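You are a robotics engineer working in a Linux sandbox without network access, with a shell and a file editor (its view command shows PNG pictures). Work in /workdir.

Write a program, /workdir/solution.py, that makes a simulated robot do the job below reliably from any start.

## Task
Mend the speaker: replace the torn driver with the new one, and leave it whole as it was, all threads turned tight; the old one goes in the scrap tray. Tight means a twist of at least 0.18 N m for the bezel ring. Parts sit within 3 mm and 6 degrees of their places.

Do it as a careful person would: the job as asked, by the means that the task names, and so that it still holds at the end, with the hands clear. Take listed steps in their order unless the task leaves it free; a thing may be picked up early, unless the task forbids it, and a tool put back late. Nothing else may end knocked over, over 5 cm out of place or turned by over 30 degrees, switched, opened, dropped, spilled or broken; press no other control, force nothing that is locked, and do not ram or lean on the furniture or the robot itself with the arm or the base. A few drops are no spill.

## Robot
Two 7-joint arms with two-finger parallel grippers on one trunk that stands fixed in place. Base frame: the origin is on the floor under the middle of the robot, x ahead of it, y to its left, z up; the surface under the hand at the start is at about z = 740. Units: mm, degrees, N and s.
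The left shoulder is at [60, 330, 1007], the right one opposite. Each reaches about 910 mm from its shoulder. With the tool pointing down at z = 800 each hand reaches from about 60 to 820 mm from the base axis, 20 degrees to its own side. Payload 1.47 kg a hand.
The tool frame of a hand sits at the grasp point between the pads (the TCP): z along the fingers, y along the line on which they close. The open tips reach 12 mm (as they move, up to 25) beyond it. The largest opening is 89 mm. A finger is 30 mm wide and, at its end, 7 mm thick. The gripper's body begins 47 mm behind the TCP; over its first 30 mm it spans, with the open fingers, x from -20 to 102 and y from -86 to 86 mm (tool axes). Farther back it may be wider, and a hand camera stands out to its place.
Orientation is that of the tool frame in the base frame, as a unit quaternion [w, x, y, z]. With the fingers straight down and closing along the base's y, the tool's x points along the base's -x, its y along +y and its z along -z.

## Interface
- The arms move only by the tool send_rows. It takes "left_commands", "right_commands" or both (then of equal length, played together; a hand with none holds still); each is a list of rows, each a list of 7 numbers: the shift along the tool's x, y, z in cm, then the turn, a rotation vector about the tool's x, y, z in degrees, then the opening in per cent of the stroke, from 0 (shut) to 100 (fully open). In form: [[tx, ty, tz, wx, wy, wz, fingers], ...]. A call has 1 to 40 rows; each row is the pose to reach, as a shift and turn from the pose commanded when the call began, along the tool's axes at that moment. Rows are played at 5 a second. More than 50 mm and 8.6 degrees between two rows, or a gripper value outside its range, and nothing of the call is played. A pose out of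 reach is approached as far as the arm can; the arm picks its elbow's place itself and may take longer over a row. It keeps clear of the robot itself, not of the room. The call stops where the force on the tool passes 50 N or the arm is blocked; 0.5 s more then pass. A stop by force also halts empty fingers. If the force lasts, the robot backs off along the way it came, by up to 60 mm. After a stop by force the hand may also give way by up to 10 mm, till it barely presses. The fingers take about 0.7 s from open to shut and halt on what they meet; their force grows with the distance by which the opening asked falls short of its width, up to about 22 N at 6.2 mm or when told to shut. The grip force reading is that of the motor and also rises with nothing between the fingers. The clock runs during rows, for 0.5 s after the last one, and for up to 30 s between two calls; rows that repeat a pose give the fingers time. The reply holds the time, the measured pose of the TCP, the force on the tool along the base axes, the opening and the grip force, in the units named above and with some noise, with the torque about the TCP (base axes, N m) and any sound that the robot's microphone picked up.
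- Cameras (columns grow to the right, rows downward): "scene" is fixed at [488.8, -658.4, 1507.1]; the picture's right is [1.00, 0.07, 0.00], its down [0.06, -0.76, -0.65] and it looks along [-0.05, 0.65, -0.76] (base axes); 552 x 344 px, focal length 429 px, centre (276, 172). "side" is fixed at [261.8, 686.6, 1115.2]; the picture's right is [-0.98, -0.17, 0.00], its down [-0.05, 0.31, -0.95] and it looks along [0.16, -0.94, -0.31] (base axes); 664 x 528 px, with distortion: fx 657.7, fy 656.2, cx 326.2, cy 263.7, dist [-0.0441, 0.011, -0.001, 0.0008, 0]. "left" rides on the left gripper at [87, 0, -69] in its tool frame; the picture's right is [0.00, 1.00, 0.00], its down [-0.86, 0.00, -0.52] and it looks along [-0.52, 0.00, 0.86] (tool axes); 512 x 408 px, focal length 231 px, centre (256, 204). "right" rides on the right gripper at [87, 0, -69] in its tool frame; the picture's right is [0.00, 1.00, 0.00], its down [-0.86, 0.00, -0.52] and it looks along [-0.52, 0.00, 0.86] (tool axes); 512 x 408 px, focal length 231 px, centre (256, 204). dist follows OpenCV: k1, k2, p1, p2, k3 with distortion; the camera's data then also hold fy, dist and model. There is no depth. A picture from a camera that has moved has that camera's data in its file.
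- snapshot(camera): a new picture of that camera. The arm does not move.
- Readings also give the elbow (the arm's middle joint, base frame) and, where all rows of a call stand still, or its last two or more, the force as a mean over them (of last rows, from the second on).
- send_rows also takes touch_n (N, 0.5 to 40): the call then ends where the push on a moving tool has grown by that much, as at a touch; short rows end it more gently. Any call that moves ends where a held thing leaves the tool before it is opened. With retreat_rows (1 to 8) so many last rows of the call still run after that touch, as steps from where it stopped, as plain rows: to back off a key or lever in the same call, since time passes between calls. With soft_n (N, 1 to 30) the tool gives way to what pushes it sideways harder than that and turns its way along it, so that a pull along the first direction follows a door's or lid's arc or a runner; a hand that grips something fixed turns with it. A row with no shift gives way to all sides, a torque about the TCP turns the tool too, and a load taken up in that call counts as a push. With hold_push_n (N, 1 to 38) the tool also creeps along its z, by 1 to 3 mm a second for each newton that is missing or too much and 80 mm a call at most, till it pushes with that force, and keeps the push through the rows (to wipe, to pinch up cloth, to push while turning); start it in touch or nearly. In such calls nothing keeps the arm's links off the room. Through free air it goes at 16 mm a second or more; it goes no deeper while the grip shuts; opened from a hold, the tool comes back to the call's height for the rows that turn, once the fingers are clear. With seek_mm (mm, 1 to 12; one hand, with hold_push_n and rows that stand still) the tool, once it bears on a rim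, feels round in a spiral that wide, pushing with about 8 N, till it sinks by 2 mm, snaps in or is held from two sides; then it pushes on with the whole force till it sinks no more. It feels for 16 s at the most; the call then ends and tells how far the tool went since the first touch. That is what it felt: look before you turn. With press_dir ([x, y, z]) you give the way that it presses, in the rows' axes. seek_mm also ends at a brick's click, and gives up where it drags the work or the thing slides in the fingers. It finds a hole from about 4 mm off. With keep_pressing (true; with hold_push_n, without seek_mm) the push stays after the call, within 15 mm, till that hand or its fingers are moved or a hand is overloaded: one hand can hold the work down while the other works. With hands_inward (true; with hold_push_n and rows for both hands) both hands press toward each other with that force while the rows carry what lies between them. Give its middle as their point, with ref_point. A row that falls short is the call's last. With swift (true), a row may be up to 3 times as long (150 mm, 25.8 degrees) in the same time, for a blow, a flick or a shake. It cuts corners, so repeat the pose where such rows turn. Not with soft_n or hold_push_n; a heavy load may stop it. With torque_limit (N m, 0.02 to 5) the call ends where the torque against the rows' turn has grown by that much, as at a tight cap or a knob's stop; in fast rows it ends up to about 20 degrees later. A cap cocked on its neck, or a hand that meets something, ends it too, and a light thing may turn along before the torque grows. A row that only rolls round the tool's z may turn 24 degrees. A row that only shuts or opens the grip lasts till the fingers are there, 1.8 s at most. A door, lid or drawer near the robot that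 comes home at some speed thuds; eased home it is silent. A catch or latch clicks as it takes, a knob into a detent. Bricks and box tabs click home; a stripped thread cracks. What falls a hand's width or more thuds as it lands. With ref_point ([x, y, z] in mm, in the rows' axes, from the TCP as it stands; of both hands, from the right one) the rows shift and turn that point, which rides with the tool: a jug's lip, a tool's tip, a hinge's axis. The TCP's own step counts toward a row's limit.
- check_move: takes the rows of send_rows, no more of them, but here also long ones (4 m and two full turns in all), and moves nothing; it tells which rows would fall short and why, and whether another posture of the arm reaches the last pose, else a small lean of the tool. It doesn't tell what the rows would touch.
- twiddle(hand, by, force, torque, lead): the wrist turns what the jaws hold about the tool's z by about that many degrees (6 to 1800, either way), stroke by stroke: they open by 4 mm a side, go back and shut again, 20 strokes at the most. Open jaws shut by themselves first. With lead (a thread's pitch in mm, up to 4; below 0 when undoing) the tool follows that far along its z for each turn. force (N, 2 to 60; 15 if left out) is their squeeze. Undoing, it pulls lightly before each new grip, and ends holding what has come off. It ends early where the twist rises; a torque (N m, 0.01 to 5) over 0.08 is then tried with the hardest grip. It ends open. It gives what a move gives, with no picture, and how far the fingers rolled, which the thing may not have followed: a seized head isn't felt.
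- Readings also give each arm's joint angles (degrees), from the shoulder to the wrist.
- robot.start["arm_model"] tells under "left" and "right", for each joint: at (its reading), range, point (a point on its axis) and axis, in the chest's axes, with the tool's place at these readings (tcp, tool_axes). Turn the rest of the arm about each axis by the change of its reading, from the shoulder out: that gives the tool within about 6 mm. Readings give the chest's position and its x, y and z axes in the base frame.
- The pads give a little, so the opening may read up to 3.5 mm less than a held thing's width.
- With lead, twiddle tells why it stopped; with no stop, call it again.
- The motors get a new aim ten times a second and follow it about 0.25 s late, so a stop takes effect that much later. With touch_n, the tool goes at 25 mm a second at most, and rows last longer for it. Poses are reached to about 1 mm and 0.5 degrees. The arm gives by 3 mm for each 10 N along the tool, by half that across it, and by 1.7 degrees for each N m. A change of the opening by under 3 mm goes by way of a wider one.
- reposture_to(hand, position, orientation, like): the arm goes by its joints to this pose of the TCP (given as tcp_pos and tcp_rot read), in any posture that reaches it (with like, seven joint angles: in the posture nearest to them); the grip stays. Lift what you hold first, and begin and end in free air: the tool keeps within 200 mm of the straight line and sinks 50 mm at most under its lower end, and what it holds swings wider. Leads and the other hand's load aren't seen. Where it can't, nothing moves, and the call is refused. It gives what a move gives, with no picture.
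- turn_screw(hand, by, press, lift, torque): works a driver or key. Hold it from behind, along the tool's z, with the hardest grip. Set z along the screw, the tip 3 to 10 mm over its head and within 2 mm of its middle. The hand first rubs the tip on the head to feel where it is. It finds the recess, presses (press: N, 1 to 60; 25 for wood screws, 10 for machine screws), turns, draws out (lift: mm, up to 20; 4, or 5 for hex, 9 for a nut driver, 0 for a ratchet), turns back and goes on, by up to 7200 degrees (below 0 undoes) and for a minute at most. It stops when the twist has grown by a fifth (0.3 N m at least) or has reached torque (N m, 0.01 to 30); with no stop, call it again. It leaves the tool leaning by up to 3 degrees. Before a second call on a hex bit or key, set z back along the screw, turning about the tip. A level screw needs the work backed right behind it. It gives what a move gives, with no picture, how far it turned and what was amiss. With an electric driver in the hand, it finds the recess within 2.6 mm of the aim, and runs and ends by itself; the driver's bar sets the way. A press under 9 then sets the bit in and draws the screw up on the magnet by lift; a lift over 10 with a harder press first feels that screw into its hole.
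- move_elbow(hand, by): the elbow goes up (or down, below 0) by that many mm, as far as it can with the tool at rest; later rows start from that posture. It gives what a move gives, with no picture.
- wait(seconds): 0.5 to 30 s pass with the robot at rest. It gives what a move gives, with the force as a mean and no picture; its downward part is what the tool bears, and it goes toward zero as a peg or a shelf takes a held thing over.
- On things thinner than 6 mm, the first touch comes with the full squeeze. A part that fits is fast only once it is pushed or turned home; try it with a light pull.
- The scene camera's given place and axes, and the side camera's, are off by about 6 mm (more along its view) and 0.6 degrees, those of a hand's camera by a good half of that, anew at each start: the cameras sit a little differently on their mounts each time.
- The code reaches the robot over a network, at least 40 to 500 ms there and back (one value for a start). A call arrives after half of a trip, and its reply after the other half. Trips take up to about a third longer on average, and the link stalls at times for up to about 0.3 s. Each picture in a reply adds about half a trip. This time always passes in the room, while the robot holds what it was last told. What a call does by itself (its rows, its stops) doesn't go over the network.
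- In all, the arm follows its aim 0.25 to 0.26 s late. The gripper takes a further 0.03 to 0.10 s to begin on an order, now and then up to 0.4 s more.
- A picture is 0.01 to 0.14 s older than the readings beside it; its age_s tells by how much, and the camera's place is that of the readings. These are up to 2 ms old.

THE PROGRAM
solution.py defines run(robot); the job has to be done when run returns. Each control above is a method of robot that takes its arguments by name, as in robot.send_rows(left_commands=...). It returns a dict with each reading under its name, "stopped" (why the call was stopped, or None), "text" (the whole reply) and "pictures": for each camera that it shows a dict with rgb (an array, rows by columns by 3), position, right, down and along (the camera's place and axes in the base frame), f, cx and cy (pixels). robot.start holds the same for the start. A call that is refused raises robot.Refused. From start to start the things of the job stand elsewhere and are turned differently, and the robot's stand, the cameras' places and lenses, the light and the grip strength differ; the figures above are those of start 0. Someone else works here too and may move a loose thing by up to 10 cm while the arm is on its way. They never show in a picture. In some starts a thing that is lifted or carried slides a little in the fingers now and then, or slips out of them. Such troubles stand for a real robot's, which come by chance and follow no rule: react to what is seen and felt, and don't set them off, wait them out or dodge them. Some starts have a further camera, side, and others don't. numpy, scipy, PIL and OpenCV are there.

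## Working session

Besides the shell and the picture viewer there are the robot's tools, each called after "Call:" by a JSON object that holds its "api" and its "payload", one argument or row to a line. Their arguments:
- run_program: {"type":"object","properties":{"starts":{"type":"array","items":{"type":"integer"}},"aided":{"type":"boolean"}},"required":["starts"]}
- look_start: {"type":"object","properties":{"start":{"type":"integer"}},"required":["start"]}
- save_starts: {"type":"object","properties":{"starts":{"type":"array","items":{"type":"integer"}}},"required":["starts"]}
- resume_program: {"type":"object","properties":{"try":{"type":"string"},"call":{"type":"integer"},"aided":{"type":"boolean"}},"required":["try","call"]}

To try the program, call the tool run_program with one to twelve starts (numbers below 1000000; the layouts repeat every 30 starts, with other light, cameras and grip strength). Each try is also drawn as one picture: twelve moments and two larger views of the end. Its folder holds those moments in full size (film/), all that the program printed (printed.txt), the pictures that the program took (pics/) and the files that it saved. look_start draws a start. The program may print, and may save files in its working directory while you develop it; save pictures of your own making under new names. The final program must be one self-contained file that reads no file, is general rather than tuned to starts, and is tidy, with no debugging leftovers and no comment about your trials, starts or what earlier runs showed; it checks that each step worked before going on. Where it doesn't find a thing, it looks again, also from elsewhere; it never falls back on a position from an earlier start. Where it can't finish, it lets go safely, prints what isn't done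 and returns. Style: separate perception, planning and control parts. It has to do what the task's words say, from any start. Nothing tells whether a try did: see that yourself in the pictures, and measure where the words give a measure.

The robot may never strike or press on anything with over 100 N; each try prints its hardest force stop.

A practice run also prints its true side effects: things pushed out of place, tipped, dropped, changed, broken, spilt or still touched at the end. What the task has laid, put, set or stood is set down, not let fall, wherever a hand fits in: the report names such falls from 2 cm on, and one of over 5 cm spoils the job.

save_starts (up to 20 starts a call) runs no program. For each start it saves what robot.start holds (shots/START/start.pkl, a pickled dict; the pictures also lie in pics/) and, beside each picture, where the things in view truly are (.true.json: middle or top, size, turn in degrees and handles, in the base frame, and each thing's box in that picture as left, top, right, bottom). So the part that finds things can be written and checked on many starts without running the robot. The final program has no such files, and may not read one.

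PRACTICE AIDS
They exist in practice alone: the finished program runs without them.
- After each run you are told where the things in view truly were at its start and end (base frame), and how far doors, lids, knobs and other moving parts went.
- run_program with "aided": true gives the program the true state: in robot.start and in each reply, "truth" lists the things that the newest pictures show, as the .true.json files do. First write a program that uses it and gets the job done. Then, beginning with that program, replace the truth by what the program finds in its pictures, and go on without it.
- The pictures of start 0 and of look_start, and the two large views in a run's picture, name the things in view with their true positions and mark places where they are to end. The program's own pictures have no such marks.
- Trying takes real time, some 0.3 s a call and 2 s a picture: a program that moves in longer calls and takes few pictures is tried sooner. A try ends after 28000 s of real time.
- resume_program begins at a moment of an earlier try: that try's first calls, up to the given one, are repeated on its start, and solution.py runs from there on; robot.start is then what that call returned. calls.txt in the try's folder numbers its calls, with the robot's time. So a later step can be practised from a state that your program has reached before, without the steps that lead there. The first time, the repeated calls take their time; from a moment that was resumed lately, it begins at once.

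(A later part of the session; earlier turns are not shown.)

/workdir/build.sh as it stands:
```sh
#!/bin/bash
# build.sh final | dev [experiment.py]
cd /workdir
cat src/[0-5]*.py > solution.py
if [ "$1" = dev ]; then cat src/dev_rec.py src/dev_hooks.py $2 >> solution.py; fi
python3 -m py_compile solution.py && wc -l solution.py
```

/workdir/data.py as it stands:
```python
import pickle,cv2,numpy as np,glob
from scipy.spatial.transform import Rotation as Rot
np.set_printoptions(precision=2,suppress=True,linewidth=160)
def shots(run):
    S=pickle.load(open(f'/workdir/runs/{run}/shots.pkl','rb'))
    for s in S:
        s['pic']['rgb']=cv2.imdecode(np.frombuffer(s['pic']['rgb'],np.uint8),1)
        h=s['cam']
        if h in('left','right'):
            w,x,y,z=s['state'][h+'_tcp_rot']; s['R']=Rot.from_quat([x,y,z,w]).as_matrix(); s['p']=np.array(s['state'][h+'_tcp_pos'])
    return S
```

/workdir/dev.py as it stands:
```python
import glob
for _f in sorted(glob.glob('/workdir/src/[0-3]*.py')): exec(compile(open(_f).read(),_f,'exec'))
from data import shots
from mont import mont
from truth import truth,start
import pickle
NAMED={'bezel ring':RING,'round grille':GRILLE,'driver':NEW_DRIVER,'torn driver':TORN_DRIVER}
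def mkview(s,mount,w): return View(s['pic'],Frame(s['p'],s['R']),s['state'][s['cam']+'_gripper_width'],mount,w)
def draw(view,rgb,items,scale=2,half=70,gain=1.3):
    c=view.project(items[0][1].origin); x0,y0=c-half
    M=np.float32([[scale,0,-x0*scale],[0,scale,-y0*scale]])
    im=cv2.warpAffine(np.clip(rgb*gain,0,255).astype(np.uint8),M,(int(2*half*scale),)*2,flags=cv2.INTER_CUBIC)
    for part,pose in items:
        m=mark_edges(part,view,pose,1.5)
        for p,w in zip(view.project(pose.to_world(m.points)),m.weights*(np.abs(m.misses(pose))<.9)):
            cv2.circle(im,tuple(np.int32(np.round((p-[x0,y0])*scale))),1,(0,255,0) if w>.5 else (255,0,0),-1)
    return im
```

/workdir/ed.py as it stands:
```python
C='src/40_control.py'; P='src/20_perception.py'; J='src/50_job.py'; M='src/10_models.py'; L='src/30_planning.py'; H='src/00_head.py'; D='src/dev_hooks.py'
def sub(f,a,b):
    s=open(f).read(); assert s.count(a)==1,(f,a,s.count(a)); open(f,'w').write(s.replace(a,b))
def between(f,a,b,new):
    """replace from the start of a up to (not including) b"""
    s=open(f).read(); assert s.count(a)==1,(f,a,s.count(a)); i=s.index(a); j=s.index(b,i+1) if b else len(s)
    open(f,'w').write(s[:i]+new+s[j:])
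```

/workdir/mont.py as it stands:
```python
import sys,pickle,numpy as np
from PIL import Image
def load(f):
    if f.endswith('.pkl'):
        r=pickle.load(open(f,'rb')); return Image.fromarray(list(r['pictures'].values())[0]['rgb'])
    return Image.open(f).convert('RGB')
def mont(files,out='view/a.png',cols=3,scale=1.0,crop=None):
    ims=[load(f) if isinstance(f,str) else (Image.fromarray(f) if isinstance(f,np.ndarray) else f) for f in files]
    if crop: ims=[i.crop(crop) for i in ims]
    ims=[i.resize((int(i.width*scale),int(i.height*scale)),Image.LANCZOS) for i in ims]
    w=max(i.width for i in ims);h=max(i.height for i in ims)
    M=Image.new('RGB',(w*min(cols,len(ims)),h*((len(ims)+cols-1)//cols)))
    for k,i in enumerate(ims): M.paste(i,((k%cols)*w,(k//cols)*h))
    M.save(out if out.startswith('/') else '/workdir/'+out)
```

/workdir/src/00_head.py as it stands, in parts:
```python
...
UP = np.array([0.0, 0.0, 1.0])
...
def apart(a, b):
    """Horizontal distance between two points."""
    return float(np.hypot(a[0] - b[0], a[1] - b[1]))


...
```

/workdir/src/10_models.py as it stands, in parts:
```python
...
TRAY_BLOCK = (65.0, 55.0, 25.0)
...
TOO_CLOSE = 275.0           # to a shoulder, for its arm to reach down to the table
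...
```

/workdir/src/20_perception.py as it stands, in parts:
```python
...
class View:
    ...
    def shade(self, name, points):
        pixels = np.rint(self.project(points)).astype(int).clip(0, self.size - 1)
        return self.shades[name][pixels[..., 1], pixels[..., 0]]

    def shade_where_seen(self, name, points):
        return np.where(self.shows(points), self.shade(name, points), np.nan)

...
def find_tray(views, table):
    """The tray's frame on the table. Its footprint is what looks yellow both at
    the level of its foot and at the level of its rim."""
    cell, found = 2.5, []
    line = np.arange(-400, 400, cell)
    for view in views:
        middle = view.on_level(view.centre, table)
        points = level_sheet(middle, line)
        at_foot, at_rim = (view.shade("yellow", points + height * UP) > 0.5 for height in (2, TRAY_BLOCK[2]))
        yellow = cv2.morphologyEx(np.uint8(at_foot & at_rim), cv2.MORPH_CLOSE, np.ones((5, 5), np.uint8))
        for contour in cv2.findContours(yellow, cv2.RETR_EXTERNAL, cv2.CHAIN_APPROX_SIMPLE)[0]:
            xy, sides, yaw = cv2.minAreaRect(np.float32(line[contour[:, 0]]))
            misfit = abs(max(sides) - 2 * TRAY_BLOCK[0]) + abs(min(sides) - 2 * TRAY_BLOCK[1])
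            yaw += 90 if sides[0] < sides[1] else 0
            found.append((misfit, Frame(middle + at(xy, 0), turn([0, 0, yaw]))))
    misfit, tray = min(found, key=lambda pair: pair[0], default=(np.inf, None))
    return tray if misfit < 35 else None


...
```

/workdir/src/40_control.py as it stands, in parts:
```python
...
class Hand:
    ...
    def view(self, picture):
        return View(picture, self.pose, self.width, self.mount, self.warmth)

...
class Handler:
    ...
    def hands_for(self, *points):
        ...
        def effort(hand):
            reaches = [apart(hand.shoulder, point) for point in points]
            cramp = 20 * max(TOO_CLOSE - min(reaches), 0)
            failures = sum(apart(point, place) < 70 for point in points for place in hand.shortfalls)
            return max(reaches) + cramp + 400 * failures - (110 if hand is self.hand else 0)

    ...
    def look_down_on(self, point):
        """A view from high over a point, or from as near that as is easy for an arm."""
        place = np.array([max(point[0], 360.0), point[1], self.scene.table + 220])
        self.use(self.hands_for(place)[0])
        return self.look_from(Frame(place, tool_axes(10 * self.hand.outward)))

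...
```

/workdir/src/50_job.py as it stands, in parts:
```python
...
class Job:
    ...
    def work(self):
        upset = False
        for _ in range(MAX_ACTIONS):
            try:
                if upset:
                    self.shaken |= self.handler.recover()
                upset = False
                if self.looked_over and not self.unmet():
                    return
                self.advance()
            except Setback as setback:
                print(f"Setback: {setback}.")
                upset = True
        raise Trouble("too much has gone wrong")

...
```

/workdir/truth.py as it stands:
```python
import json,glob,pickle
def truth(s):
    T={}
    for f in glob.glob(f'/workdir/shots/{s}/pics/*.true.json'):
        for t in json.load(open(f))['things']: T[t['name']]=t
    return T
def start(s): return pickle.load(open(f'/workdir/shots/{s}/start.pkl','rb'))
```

View /workdir/view/a.png

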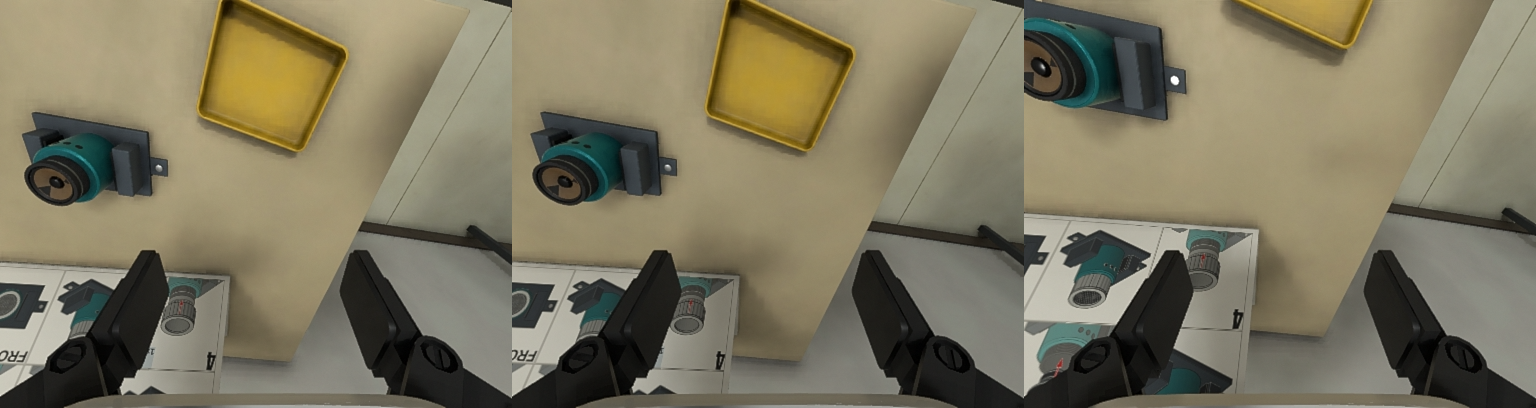

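```bash
cd /workdir; cat > p1.py <<'EOF'
from ed import *
sub(P,'''        at_foot, at_rim = (view.shade("yellow", points + height * UP) > 0.5 for height in (2, TRAY_BLOCK[2]))
''','''        at_foot, at_rim = (view.shade_where_seen("yellow", points + z * UP) > 0.5 for z in (2, TRAY_BLOCK[2]))
''')
sub(C,'place = np.array([max(point[0], 360.0), point[1], self.scene.table + 220])','place = np.array([max(point[0], 300.0), point[1], self.scene.table + 225])')
sub(C,'''            cramp = 20 * max(TOO_CLOSE - min(reaches), 0)
''','''            room = min(reach + 0.3 * (point[2] - self.scene.table) for reach, point in zip(reaches, points))
''')
sub(C,'return max(reaches) + cramp + 400 * failures - (110 if hand is self.hand else 0)','return max(reaches) + 20 * max(TOO_CLOSE - room, 0) + 400 * failures - 110 * (hand is self.hand)')
EOF
python3 p1.py; cat > t9.py <<'EOF'
from dev import *
import glob,os
rows=[]
for d in sorted(glob.glob('runs/02[2-4]_*')):
    r=os.path.basename(d); S=shots(r); out=[]
    cal=[s for s in S if s['tag'].startswith('calibrate')]
    groups=[[s] for s in S if s['tag'].startswith('look_for_tray')][:3]+[[cal[5],cal[6],cal[-2],cal[-1]]]
    for g in groups:
        t=[s['truth'].get('scrap tray') for s in g if s['truth'].get('scrap tray')]
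        f=find_tray([mkview(s,s['mount'],s['w']) for s in g],740.5)
        out.append('None' if f is None else '%.1f'%apart(f.origin,t[0]['centre']) if t else '?')
    print(r,out)
EOF
python3 t9.py
```

```text
022_start2 ['1.5', '0.7', '1.3']
022_start25 ['1.6', '0.9', '0.6']
022_start3 ['1.2', '1.2', '0.8', '1.5']
022_start4 ['0.5']
022_start5 ['0.3', '0.6', '0.6', '0.1']
022_start6 ['1.4', '1.4', '1.7']
023_start30 ['1.0', '1.6', '0.8']
023_start31 ['0.4', '0.3', '0.6']
023_start32 ['1.2', '1.0', '3.0']
023_start33 ['1.0', '0.9', '1.2']
023_start34 ['0.7', '0.5', '0.3']
023_start35 ['1.8', '1.5', '1.4']
023_start36 ['0.8', '0.6']
023_start37 ['0.5', '0.3', '1.4']
023_start38 ['None', 'None', '2.8', '0.7']
023_start39 ['0.5', '0.2', '0.2']
023_start40 ['0.4', '0.4', '0.7']
023_start41 ['0.3', '0.4', '1.0']
024_start36 ['0.9', '1.5', '0.5']
024_start44 ['0.5', '0.2', '1.2']
024_start47 ['0.7', '0.9', '1.1']
024_start50 ['1.1', '1.0', '1.7']
024_start53 ['0.8', '1.3', 'None', '1.6']
024_start54 ['0.9', '1.2', '0.7']
024_start55 ['0.6', '0.8', '0.5']
024_start59 ['1.3', '0.7', '1.1']
```

```bash
cd /workdir; grep -E "find_tray|look_for_tray" runs/023_start38/log.txt | cut -c1-160; python3 - <<'EOF'
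from dev import *
S=[s for s in shots('023_start38') if s['tag'].startswith('look_for_tray')]
v=[mkview(s,s['mount'],s['w']) for s in S[:3]]
print([(s['n'],s['cam'],s['w']) for s in S])
mont([s['pic']['rgb'] for s in S[:3]]+[np.uint8(np.dstack([x.shades['yellow']]*3)*255) for x in v],cols=3)
EOF
```

```text
[59 89s]     find_tray None  0.1s
[59 89s] look_for_tray [510.1 -59.8 740.7]
[62 96s]     find_tray None  0.0s
[65 97s]     find_tray None  0.0s
[68 99s]     find_tray F([375.1 154.  740.7] t0.0 h0)  0.0s
[107 245s] look_for_tray [375.1 154.  740.7]
[113 252s]     find_tray F([379.8 134.8 740.7] t0.0 h0)  0.0s
[220 485s] look_for_tray [379.8 134.8 740.7]
[225 498s]     find_tray F([379.6 134.6 740.7] t0.0 h0)  0.0s
[(62, 'right', 0.2550000000000004), (65, 'right', 0.2550000000000004), (68, 'right', 0.2550000000000004), (113, 'left', 0.2750000000000004), (225, 'left', 0.2750000000000004)]
```

View /workdir/view/a.png

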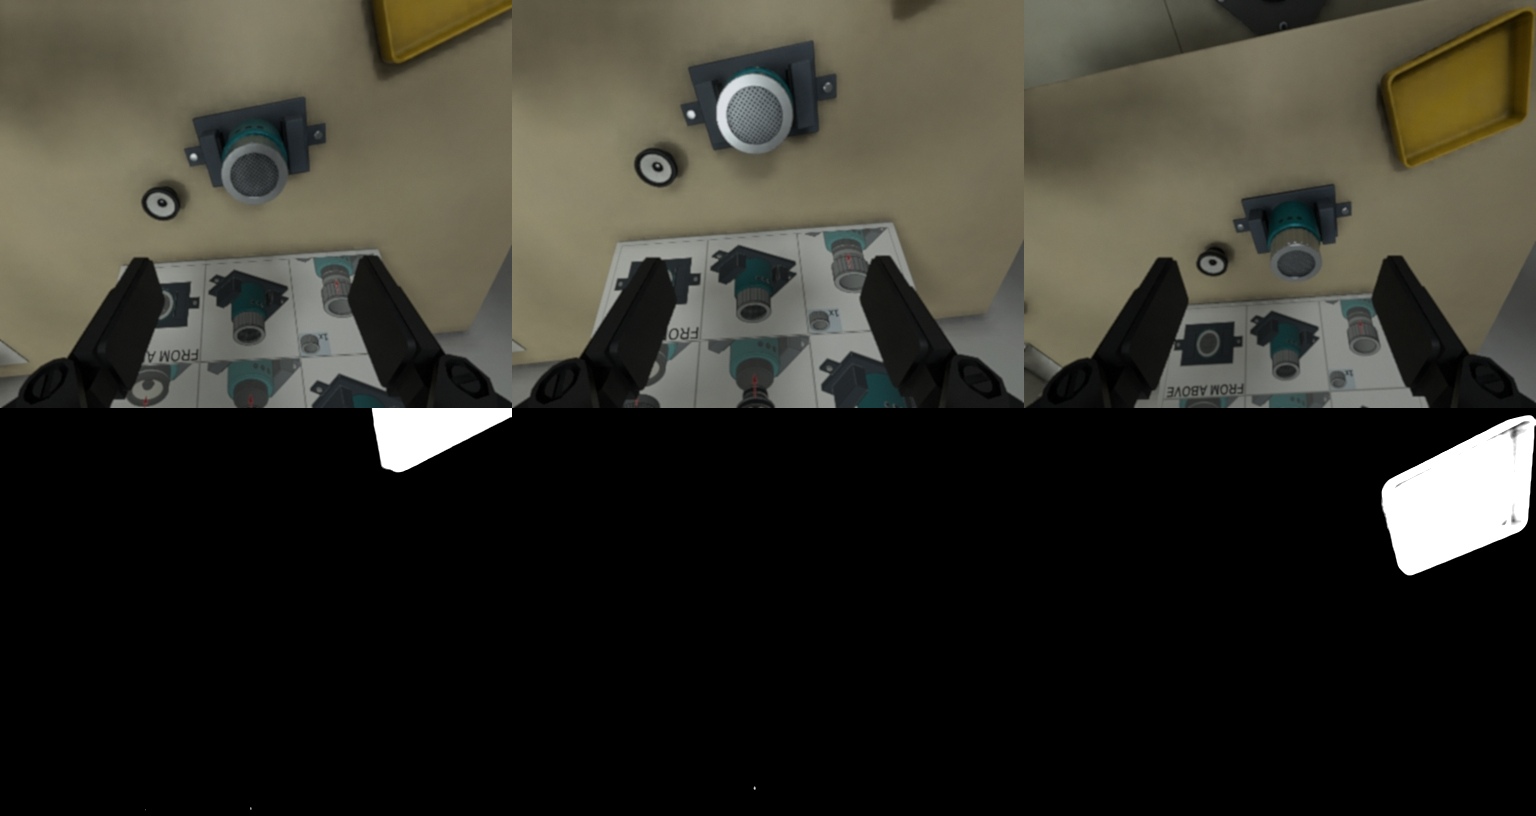

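```bash
cd /workdir; ./build.sh dev; cat > res.py <<'EOF'
"""res.py RUN: setbacks and attempt counts per start"""
import sys,glob,re
for d in sorted(glob.glob('runs/%s_*'%sys.argv[1])):
    P=open(d+'/printed.txt').read().strip().split('\n')
    print(d[5:],' | '.join(p.replace('Setback: ','') for p in P)[:260])
EOF
```

```text
1977 solution.py
```

Call:
{"api": "run_program", "payload": {
  "starts": [42,43,45,46,48,49,51,52,83,56,57,58],
  "aided": true
}}

```text
start 42: the program ran to its end; ended at 680 s after 310 calls; force stops 0; side effects: none; picture: runs/025_start42/film.png
truly, at the start (base frame, mm): driver middle [538.0, 100.0, 754.0], turned 57.0 degrees; round grille middle [460.0, 40.0, 828.0], turned -90.0 degrees; bezel ring middle [460.0, 40.0, 820.0], turned -90.0 degrees; torn driver middle [460.0, 40.0, 810.0], turned -90.0 degrees; can scrap top [406.0, 295.0, 744.0], turned -107.0 degrees; scrap tray middle [406.0, 295.0, 752.0], turned -107.0 degrees
truly, at the end (base frame, mm): driver middle [460.0, 40.0, 810.0], turned -137.0 degrees; round grille middle [460.0, 40.0, 828.0], turned -89.0 degrees; bezel ring middle [460.0, 40.0, 820.0], turned -116.0 degrees; torn driver middle [407.0, 295.0, 758.0], turned -90.0 degrees; can scrap top [406.0, 295.0, 744.0], turned -107.0 degrees; spider ring middle [370.0, -500.0, 746.0], turned -90.0 degrees; scrap tray middle [406.0, 295.0, 752.0], turned -107.0 degrees; voice coil middle [360.0, -620.0, 769.0], turned -90.0 degrees; woofer cone middle [530.0, -550.0, 755.0], turned -90.0 degrees
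Setback: the new driver slipped out of the fingers.
Setback: the new driver slipped out of the fingers.
The speaker is mended.

start 43: the program ran to its end; ended at 585 s after 221 calls; force stops 0; side effects: none; picture: runs/025_start43/film.png
truly, at the start (base frame, mm): driver middle [468.0, -70.0, 754.0], turned 149.0 degrees; round grille middle [460.0, 90.0, 828.0], turned -90.0 degrees; bezel ring middle [460.0, 90.0, 820.0], turned -90.0 degrees; torn driver middle [460.0, 90.0, 810.0], turned -90.0 degrees; can scrap top [357.0, 336.0, 744.0], turned -86.0 degrees; scrap tray middle [357.0, 336.0, 752.0], turned -86.0 degrees; leaflet middle [773.0, -36.0, 873.0], turned -84.0 degrees
truly, at the end (base frame, mm): driver middle [460.0, 90.0, 810.0], turned 149.0 degrees; round grille middle [460.0, 90.0, 828.0], turned -89.0 degrees; bezel ring middle [460.0, 90.0, 820.0], turned 74.0 degrees; torn driver middle [358.0, 338.0, 758.0], turned -90.0 degrees; can scrap top [357.0, 336.0, 744.0], turned -86.0 degrees; spider ring middle [370.0, -450.0, 746.0], turned -90.0 degrees; voice coil middle [360.0, -570.0, 769.0], turned -90.0 degrees; scrap tray middle [357.0, 336.0, 752.0], turned -86.0 degrees; woofer cone middle [530.0, -500.0, 755.0], turned -90.0 degrees; woofer frame middle [467.0, -740.0, 782.0], turned -90.0 degrees
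The speaker is mended.

start 45: the program ran to its end; ended at 558 s after 242 calls; force stops 0; side effects: none; picture: runs/025_start45/film.png
truly, at the start (base frame, mm): driver middle [487.0, -227.0, 754.0], turned -8.0 degrees; round grille middle [460.0, 40.0, 828.0], turned -90.0 degrees; bezel ring middle [460.0, 40.0, 820.0], turned -90.0 degrees; torn driver middle [460.0, 40.0, 810.0], turned -90.0 degrees; can scrap top [513.0, 230.0, 744.0], turned -115.0 degrees; scrap tray middle [513.0, 230.0, 752.0], turned -115.0 degrees; leaflet middle [732.0, -84.0, 873.0], turned -82.0 degrees
truly, at the end (base frame, mm): driver middle [459.0, 41.0, 810.0], turned -8.0 degrees; round grille middle [459.0, 40.0, 828.0], turned -90.0 degrees; bezel ring middle [460.0, 40.0, 820.0], turned -120.0 degrees; torn driver middle [514.0, 230.0, 758.0], turned -90.0 degrees; can scrap top [513.0, 230.0, 744.0], turned -115.0 degrees; spider ring middle [370.0, -500.0, 746.0], turned -90.0 degrees; voice coil middle [360.0, -620.0, 769.0], turned -90.0 degrees; woofer cone middle [530.0, -550.0, 755.0], turned -90.0 degrees; scrap tray middle [513.0, 230.0, 752.0], turned -115.0 degrees
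The speaker is mended.

start 46: the program ran to its end; ended at 569 s after 225 calls; force stops 0; side effects: none; picture: runs/025_start46/film.png
truly, at the start (base frame, mm): driver middle [569.0, -194.0, 754.0], turned 119.0 degrees; round grille middle [510.0, -60.0, 828.0], turned -90.0 degrees; bezel ring middle [510.0, -60.0, 820.0], turned -90.0 degrees; torn driver middle [510.0, -60.0, 810.0], turned -90.0 degrees; can scrap top [438.0, 130.0, 744.0], turned -83.0 degrees; scrap tray middle [438.0, 130.0, 752.0], turned -83.0 degrees
truly, at the end (base frame, mm): driver middle [510.0, -60.0, 810.0], turned 118.0 degrees; round grille middle [511.0, -60.0, 828.0], turned -90.0 degrees; bezel ring middle [510.0, -60.0, 820.0], turned -115.0 degrees; torn driver middle [438.0, 130.0, 758.0], turned -90.0 degrees; can scrap top [438.0, 130.0, 744.0], turned -83.0 degrees; spider ring middle [420.0, -600.0, 746.0], turned -90.0 degrees; voice coil middle [410.0, -720.0, 769.0], turned -90.0 degrees; woofer cone middle [580.0, -650.0, 755.0], turned -90.0 degrees
The speaker is mended.

start 48: the program ran to its end; ended at 552 s after 214 calls; force stops 0; side effects: none; picture: runs/025_start48/film.png
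truly, at the start (base frame, mm): driver middle [509.0, 74.0, 754.0], turned -40.0 degrees; round grille middle [410.0, 40.0, 828.0], turned -90.0 degrees; bezel ring middle [410.0, 40.0, 820.0], turned -90.0 degrees; torn driver middle [410.0, 40.0, 810.0], turned -90.0 degrees; can scrap top [332.0, 253.0, 744.0], turned -119.0 degrees; scrap tray middle [332.0, 253.0, 752.0], turned -119.0 degrees; leaflet middle [705.0, 105.0, 873.0], turned -101.0 degrees
truly, at the end (base frame, mm): driver middle [410.0, 40.0, 810.0], turned -41.0 degrees; round grille middle [410.0, 40.0, 828.0], turned -89.0 degrees; bezel ring middle [410.0, 40.0, 820.0], turned -115.0 degrees; torn driver middle [332.0, 253.0, 758.0], turned -91.0 degrees; can scrap top [332.0, 253.0, 744.0], turned -119.0 degrees; spider ring middle [320.0, -500.0, 746.0], turned -90.0 degrees; woofer cone middle [480.0, -550.0, 755.0], turned -90.0 degrees; voice coil middle [310.0, -620.0, 769.0], turned -90.0 degrees; scrap tray middle [332.0, 253.0, 752.0], turned -119.0 degrees
The speaker is mended.

start 49: the program ran to its end; ended at 495 s after 218 calls; force stops 0; side effects: none; picture: runs/025_start49/film.png
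truly, at the start (base frame, mm): driver middle [552.0, -85.0, 754.0], turned -56.0 degrees; round grille middle [510.0, 40.0, 828.0], turned -90.0 degrees; bezel ring middle [510.0, 40.0, 820.0], turned -90.0 degrees; torn driver middle [510.0, 40.0, 810.0], turned -90.0 degrees; can scrap top [464.0, 306.0, 744.0], turned -113.0 degrees; scrap tray middle [464.0, 306.0, 752.0], turned -113.0 degrees
truly, at the end (base frame, mm): driver middle [510.0, 40.0, 810.0], turned -57.0 degrees; round grille middle [510.0, 40.0, 828.0], turned -81.0 degrees; bezel ring middle [510.0, 40.0, 820.0], turned -117.0 degrees; torn driver middle [465.0, 307.0, 758.0], turned -90.0 degrees; can scrap top [464.0, 306.0, 744.0], turned -113.0 degrees; spider ring middle [420.0, -500.0, 746.0], turned -90.0 degrees; scrap tray middle [464.0, 306.0, 752.0], turned -113.0 degrees; voice coil middle [410.0, -620.0, 769.0], turned -90.0 degrees; woofer cone middle [580.0, -550.0, 755.0], turned -90.0 degrees
The speaker is mended.

start 51: the program ran to its end; ended at 486 s after 215 calls; force stops 0; side effects: none; picture: runs/025_start51/film.png
truly, at the start (base frame, mm): driver middle [421.0, -200.0, 754.0], turned 24.0 degrees; round grille middle [410.0, -60.0, 828.0], turned -90.0 degrees; bezel ring middle [410.0, -60.0, 820.0], turned -90.0 degrees; torn driver middle [410.0, -60.0, 810.0], turned -90.0 degrees; can scrap top [389.0, 150.0, 744.0], turned -58.0 degrees; scrap tray middle [389.0, 150.0, 752.0], turned -58.0 degrees; leaflet middle [653.0, 27.0, 873.0], turned -98.0 degrees
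truly, at the end (base frame, mm): driver middle [410.0, -60.0, 810.0], turned 24.0 degrees; round grille middle [410.0, -59.0, 828.0], turned -100.0 degrees; bezel ring middle [410.0, -60.0, 820.0], turned -115.0 degrees; torn driver middle [389.0, 150.0, 758.0], turned -90.0 degrees; can scrap top [389.0, 150.0, 744.0], turned -58.0 degrees; spider ring middle [320.0, -600.0, 746.0], turned -90.0 degrees; woofer cone middle [480.0, -650.0, 755.0], turned -90.0 degrees; voice coil middle [310.0, -720.0, 769.0], turned -90.0 degrees; scrap tray middle [389.0, 150.0, 752.0], turned -58.0 degrees
The speaker is mended.

start 52: the program ran to its end; ended at 502 s after 213 calls; force stops 0; side effects: none; picture: runs/025_start52/film.png
truly, at the start (base frame, mm): driver middle [394.0, -199.0, 754.0], turned 17.0 degrees; round grille middle [510.0, -10.0, 828.0], turned -90.0 degrees; bezel ring middle [510.0, -10.0, 820.0], turned -90.0 degrees; torn driver middle [510.0, -10.0, 810.0], turned -90.0 degrees; can scrap top [487.0, 190.0, 744.0], turned -59.0 degrees; scrap tray middle [487.0, 190.0, 752.0], turned -59.0 degrees
truly, at the end (base frame, mm): driver middle [510.0, -10.0, 810.0], turned 14.0 degrees; round grille middle [510.0, -10.0, 828.0], turned -92.0 degrees; bezel ring middle [510.0, -10.0, 820.0], turned -118.0 degrees; torn driver middle [487.0, 191.0, 758.0], turned -90.0 degrees; can scrap top [487.0, 190.0, 744.0], turned -59.0 degrees; spider ring middle [420.0, -550.0, 746.0], turned -90.0 degrees; voice coil middle [410.0, -670.0, 769.0], turned -90.0 degrees; woofer cone middle [580.0, -600.0, 755.0], turned -90.0 degrees; scrap tray middle [487.0, 190.0, 752.0], turned -59.0 degrees
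The speaker is mended.

start 83: the program ran to its end; ended at 612 s after 250 calls; force stops 0; side effects: none; picture: runs/025_start83/film.png
truly, at the start (base frame, mm): driver middle [361.0, -298.0, 754.0], turned 163.0 degrees; round grille middle [410.0, -110.0, 828.0], turned -90.0 degrees; bezel ring middle [410.0, -110.0, 820.0], turned -90.0 degrees; torn driver middle [410.0, -110.0, 810.0], turned -90.0 degrees; can scrap top [288.0, 87.0, 744.0], turned -100.0 degrees; leaflet middle [711.0, -118.0, 873.0], turned -85.0 degrees; scrap tray middle [288.0, 87.0, 752.0], turned -100.0 degrees
truly, at the end (base frame, mm): driver middle [410.0, -110.0, 810.0], turned 160.0 degrees; round grille middle [410.0, -110.0, 828.0], turned -90.0 degrees; bezel ring middle [410.0, -110.0, 820.0], turned -116.0 degrees; torn driver middle [288.0, 87.0, 758.0], turned -90.0 degrees; can scrap top [288.0, 87.0, 744.0], turned -100.0 degrees; spider ring middle [320.0, -650.0, 746.0], turned -90.0 degrees; woofer cone middle [480.0, -700.0, 755.0], turned -90.0 degrees
Setback: the new driver is not where it was.
The speaker is mended.

start 56: the program ran to its end; ended at 536 s after 215 calls; force stops 0; side effects: none; picture: runs/025_start56/film.png
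truly, at the start (base frame, mm): driver middle [355.0, -161.0, 754.0], turned -80.0 degrees; round grille middle [410.0, -10.0, 828.0], turned -90.0 degrees; bezel ring middle [410.0, -10.0, 820.0], turned -90.0 degrees; torn driver middle [410.0, -10.0, 810.0], turned -90.0 degrees; can scrap top [353.0, 198.0, 744.0], turned -66.0 degrees; scrap tray middle [353.0, 198.0, 752.0], turned -66.0 degrees; leaflet middle [666.0, 45.0, 873.0], turned -102.0 degrees
truly, at the end (base frame, mm): driver middle [410.0, -10.0, 810.0], turned -80.0 degrees; round grille middle [410.0, -9.0, 828.0], turned -91.0 degrees; bezel ring middle [410.0, -10.0, 820.0], turned -115.0 degrees; torn driver middle [354.0, 199.0, 758.0], turned -90.0 degrees; can scrap top [353.0, 198.0, 744.0], turned -66.0 degrees; spider ring middle [320.0, -550.0, 746.0], turned -90.0 degrees; woofer cone middle [480.0, -600.0, 755.0], turned -90.0 degrees; voice coil middle [310.0, -670.0, 769.0], turned -90.0 degrees; scrap tray middle [353.0, 198.0, 752.0], turned -66.0 degrees
The speaker is mended.

start 57: the program ran to its end; ended at 578 s after 220 calls; force stops 0; side effects: none; picture: runs/025_start57/film.png
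truly, at the start (base frame, mm): driver middle [539.0, -91.0, 754.0], turned 174.0 degrees; round grille middle [460.0, -10.0, 828.0], turned -90.0 degrees; bezel ring middle [460.0, -10.0, 820.0], turned -90.0 degrees; torn driver middle [460.0, -10.0, 810.0], turned -90.0 degrees; can scrap top [364.0, 175.0, 744.0], turned -97.0 degrees; scrap tray middle [364.0, 175.0, 752.0], turned -97.0 degrees; leaflet middle [751.0, 72.0, 873.0], turned -77.0 degrees
truly, at the end (base frame, mm): driver middle [460.0, -10.0, 810.0], turned 174.0 degrees; round grille middle [460.0, -10.0, 828.0], turned -90.0 degrees; bezel ring middle [460.0, -10.0, 820.0], turned -116.0 degrees; torn driver middle [365.0, 175.0, 758.0], turned -90.0 degrees; can scrap top [364.0, 175.0, 744.0], turned -97.0 degrees; spider ring middle [370.0, -550.0, 746.0], turned -90.0 degrees; woofer cone middle [530.0, -600.0, 755.0], turned -90.0 degrees; voice coil middle [360.0, -670.0, 769.0], turned -90.0 degrees; scrap tray middle [364.0, 175.0, 752.0], turned -97.0 degrees
The speaker is mended.

start 58: the program ran to its end; ended at 607 s after 247 calls; force stops 0; side effects: none; picture: runs/025_start58/film.png
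truly, at the start (base frame, mm): driver middle [363.0, 0.0, 754.0], turned 105.0 degrees; round grille middle [460.0, -60.0, 828.0], turned -90.0 degrees; bezel ring middle [460.0, -60.0, 820.0], turned -90.0 degrees; torn driver middle [460.0, -60.0, 810.0], turned -90.0 degrees; can scrap top [426.0, 219.0, 744.0], turned -95.0 degrees; scrap tray middle [426.0, 219.0, 752.0], turned -95.0 degrees; leaflet middle [633.0, -40.0, 873.0], turned -89.0 degrees
truly, at the end (base frame, mm): driver middle [459.0, -59.0, 810.0], turned 104.0 degrees; round grille middle [459.0, -59.0, 828.0], turned -68.0 degrees; bezel ring middle [460.0, -60.0, 820.0], turned -115.0 degrees; torn driver middle [426.0, 219.0, 758.0], turned -90.0 degrees; can scrap top [426.0, 219.0, 744.0], turned -95.0 degrees; spider ring middle [370.0, -600.0, 746.0], turned -90.0 degrees; scrap tray middle [426.0, 219.0, 752.0], turned -95.0 degrees; woofer cone middle [530.0, -650.0, 755.0], turned -90.0 degrees; voice coil middle [360.0, -720.0, 769.0], turned -90.0 degrees
Setback: the grille is not where it was.
The speaker is mended.
```

```bash
cd /workdir && cat build.sh && ./build.sh final && wc solution.py && python3 -c "import ast;ast.parse(open('solution.py').read())" && grep -n -i -E "truth|debug|open\(|pickle|trial|start [0-9]" solution.py | head
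```

```text
#!/bin/bash
# build.sh final | dev [experiment.py]
cd /workdir
cat src/[0-5]*.py > solution.py
if [ "$1" = dev ]; then cat src/dev_rec.py src/dev_hooks.py $2 >> solution.py; fi
python3 -m py_compile solution.py && wc -l solution.py
1882 solution.py
 1882  9858 87219 solution.py
810:        return self.in_the_open(middle) and pose.origin[2] - part.underside(pose.tilt) > self.floor(middle)[2] + 15
812:    def in_the_open(self, point):
1027:        return make_out(kind, views, poses_to_try(scene, kind, point), scene.in_the_open(point))
1380:        sighting = confirm(part, [self.hand.look()], pose, self.scene.in_the_open(pose.origin))
```

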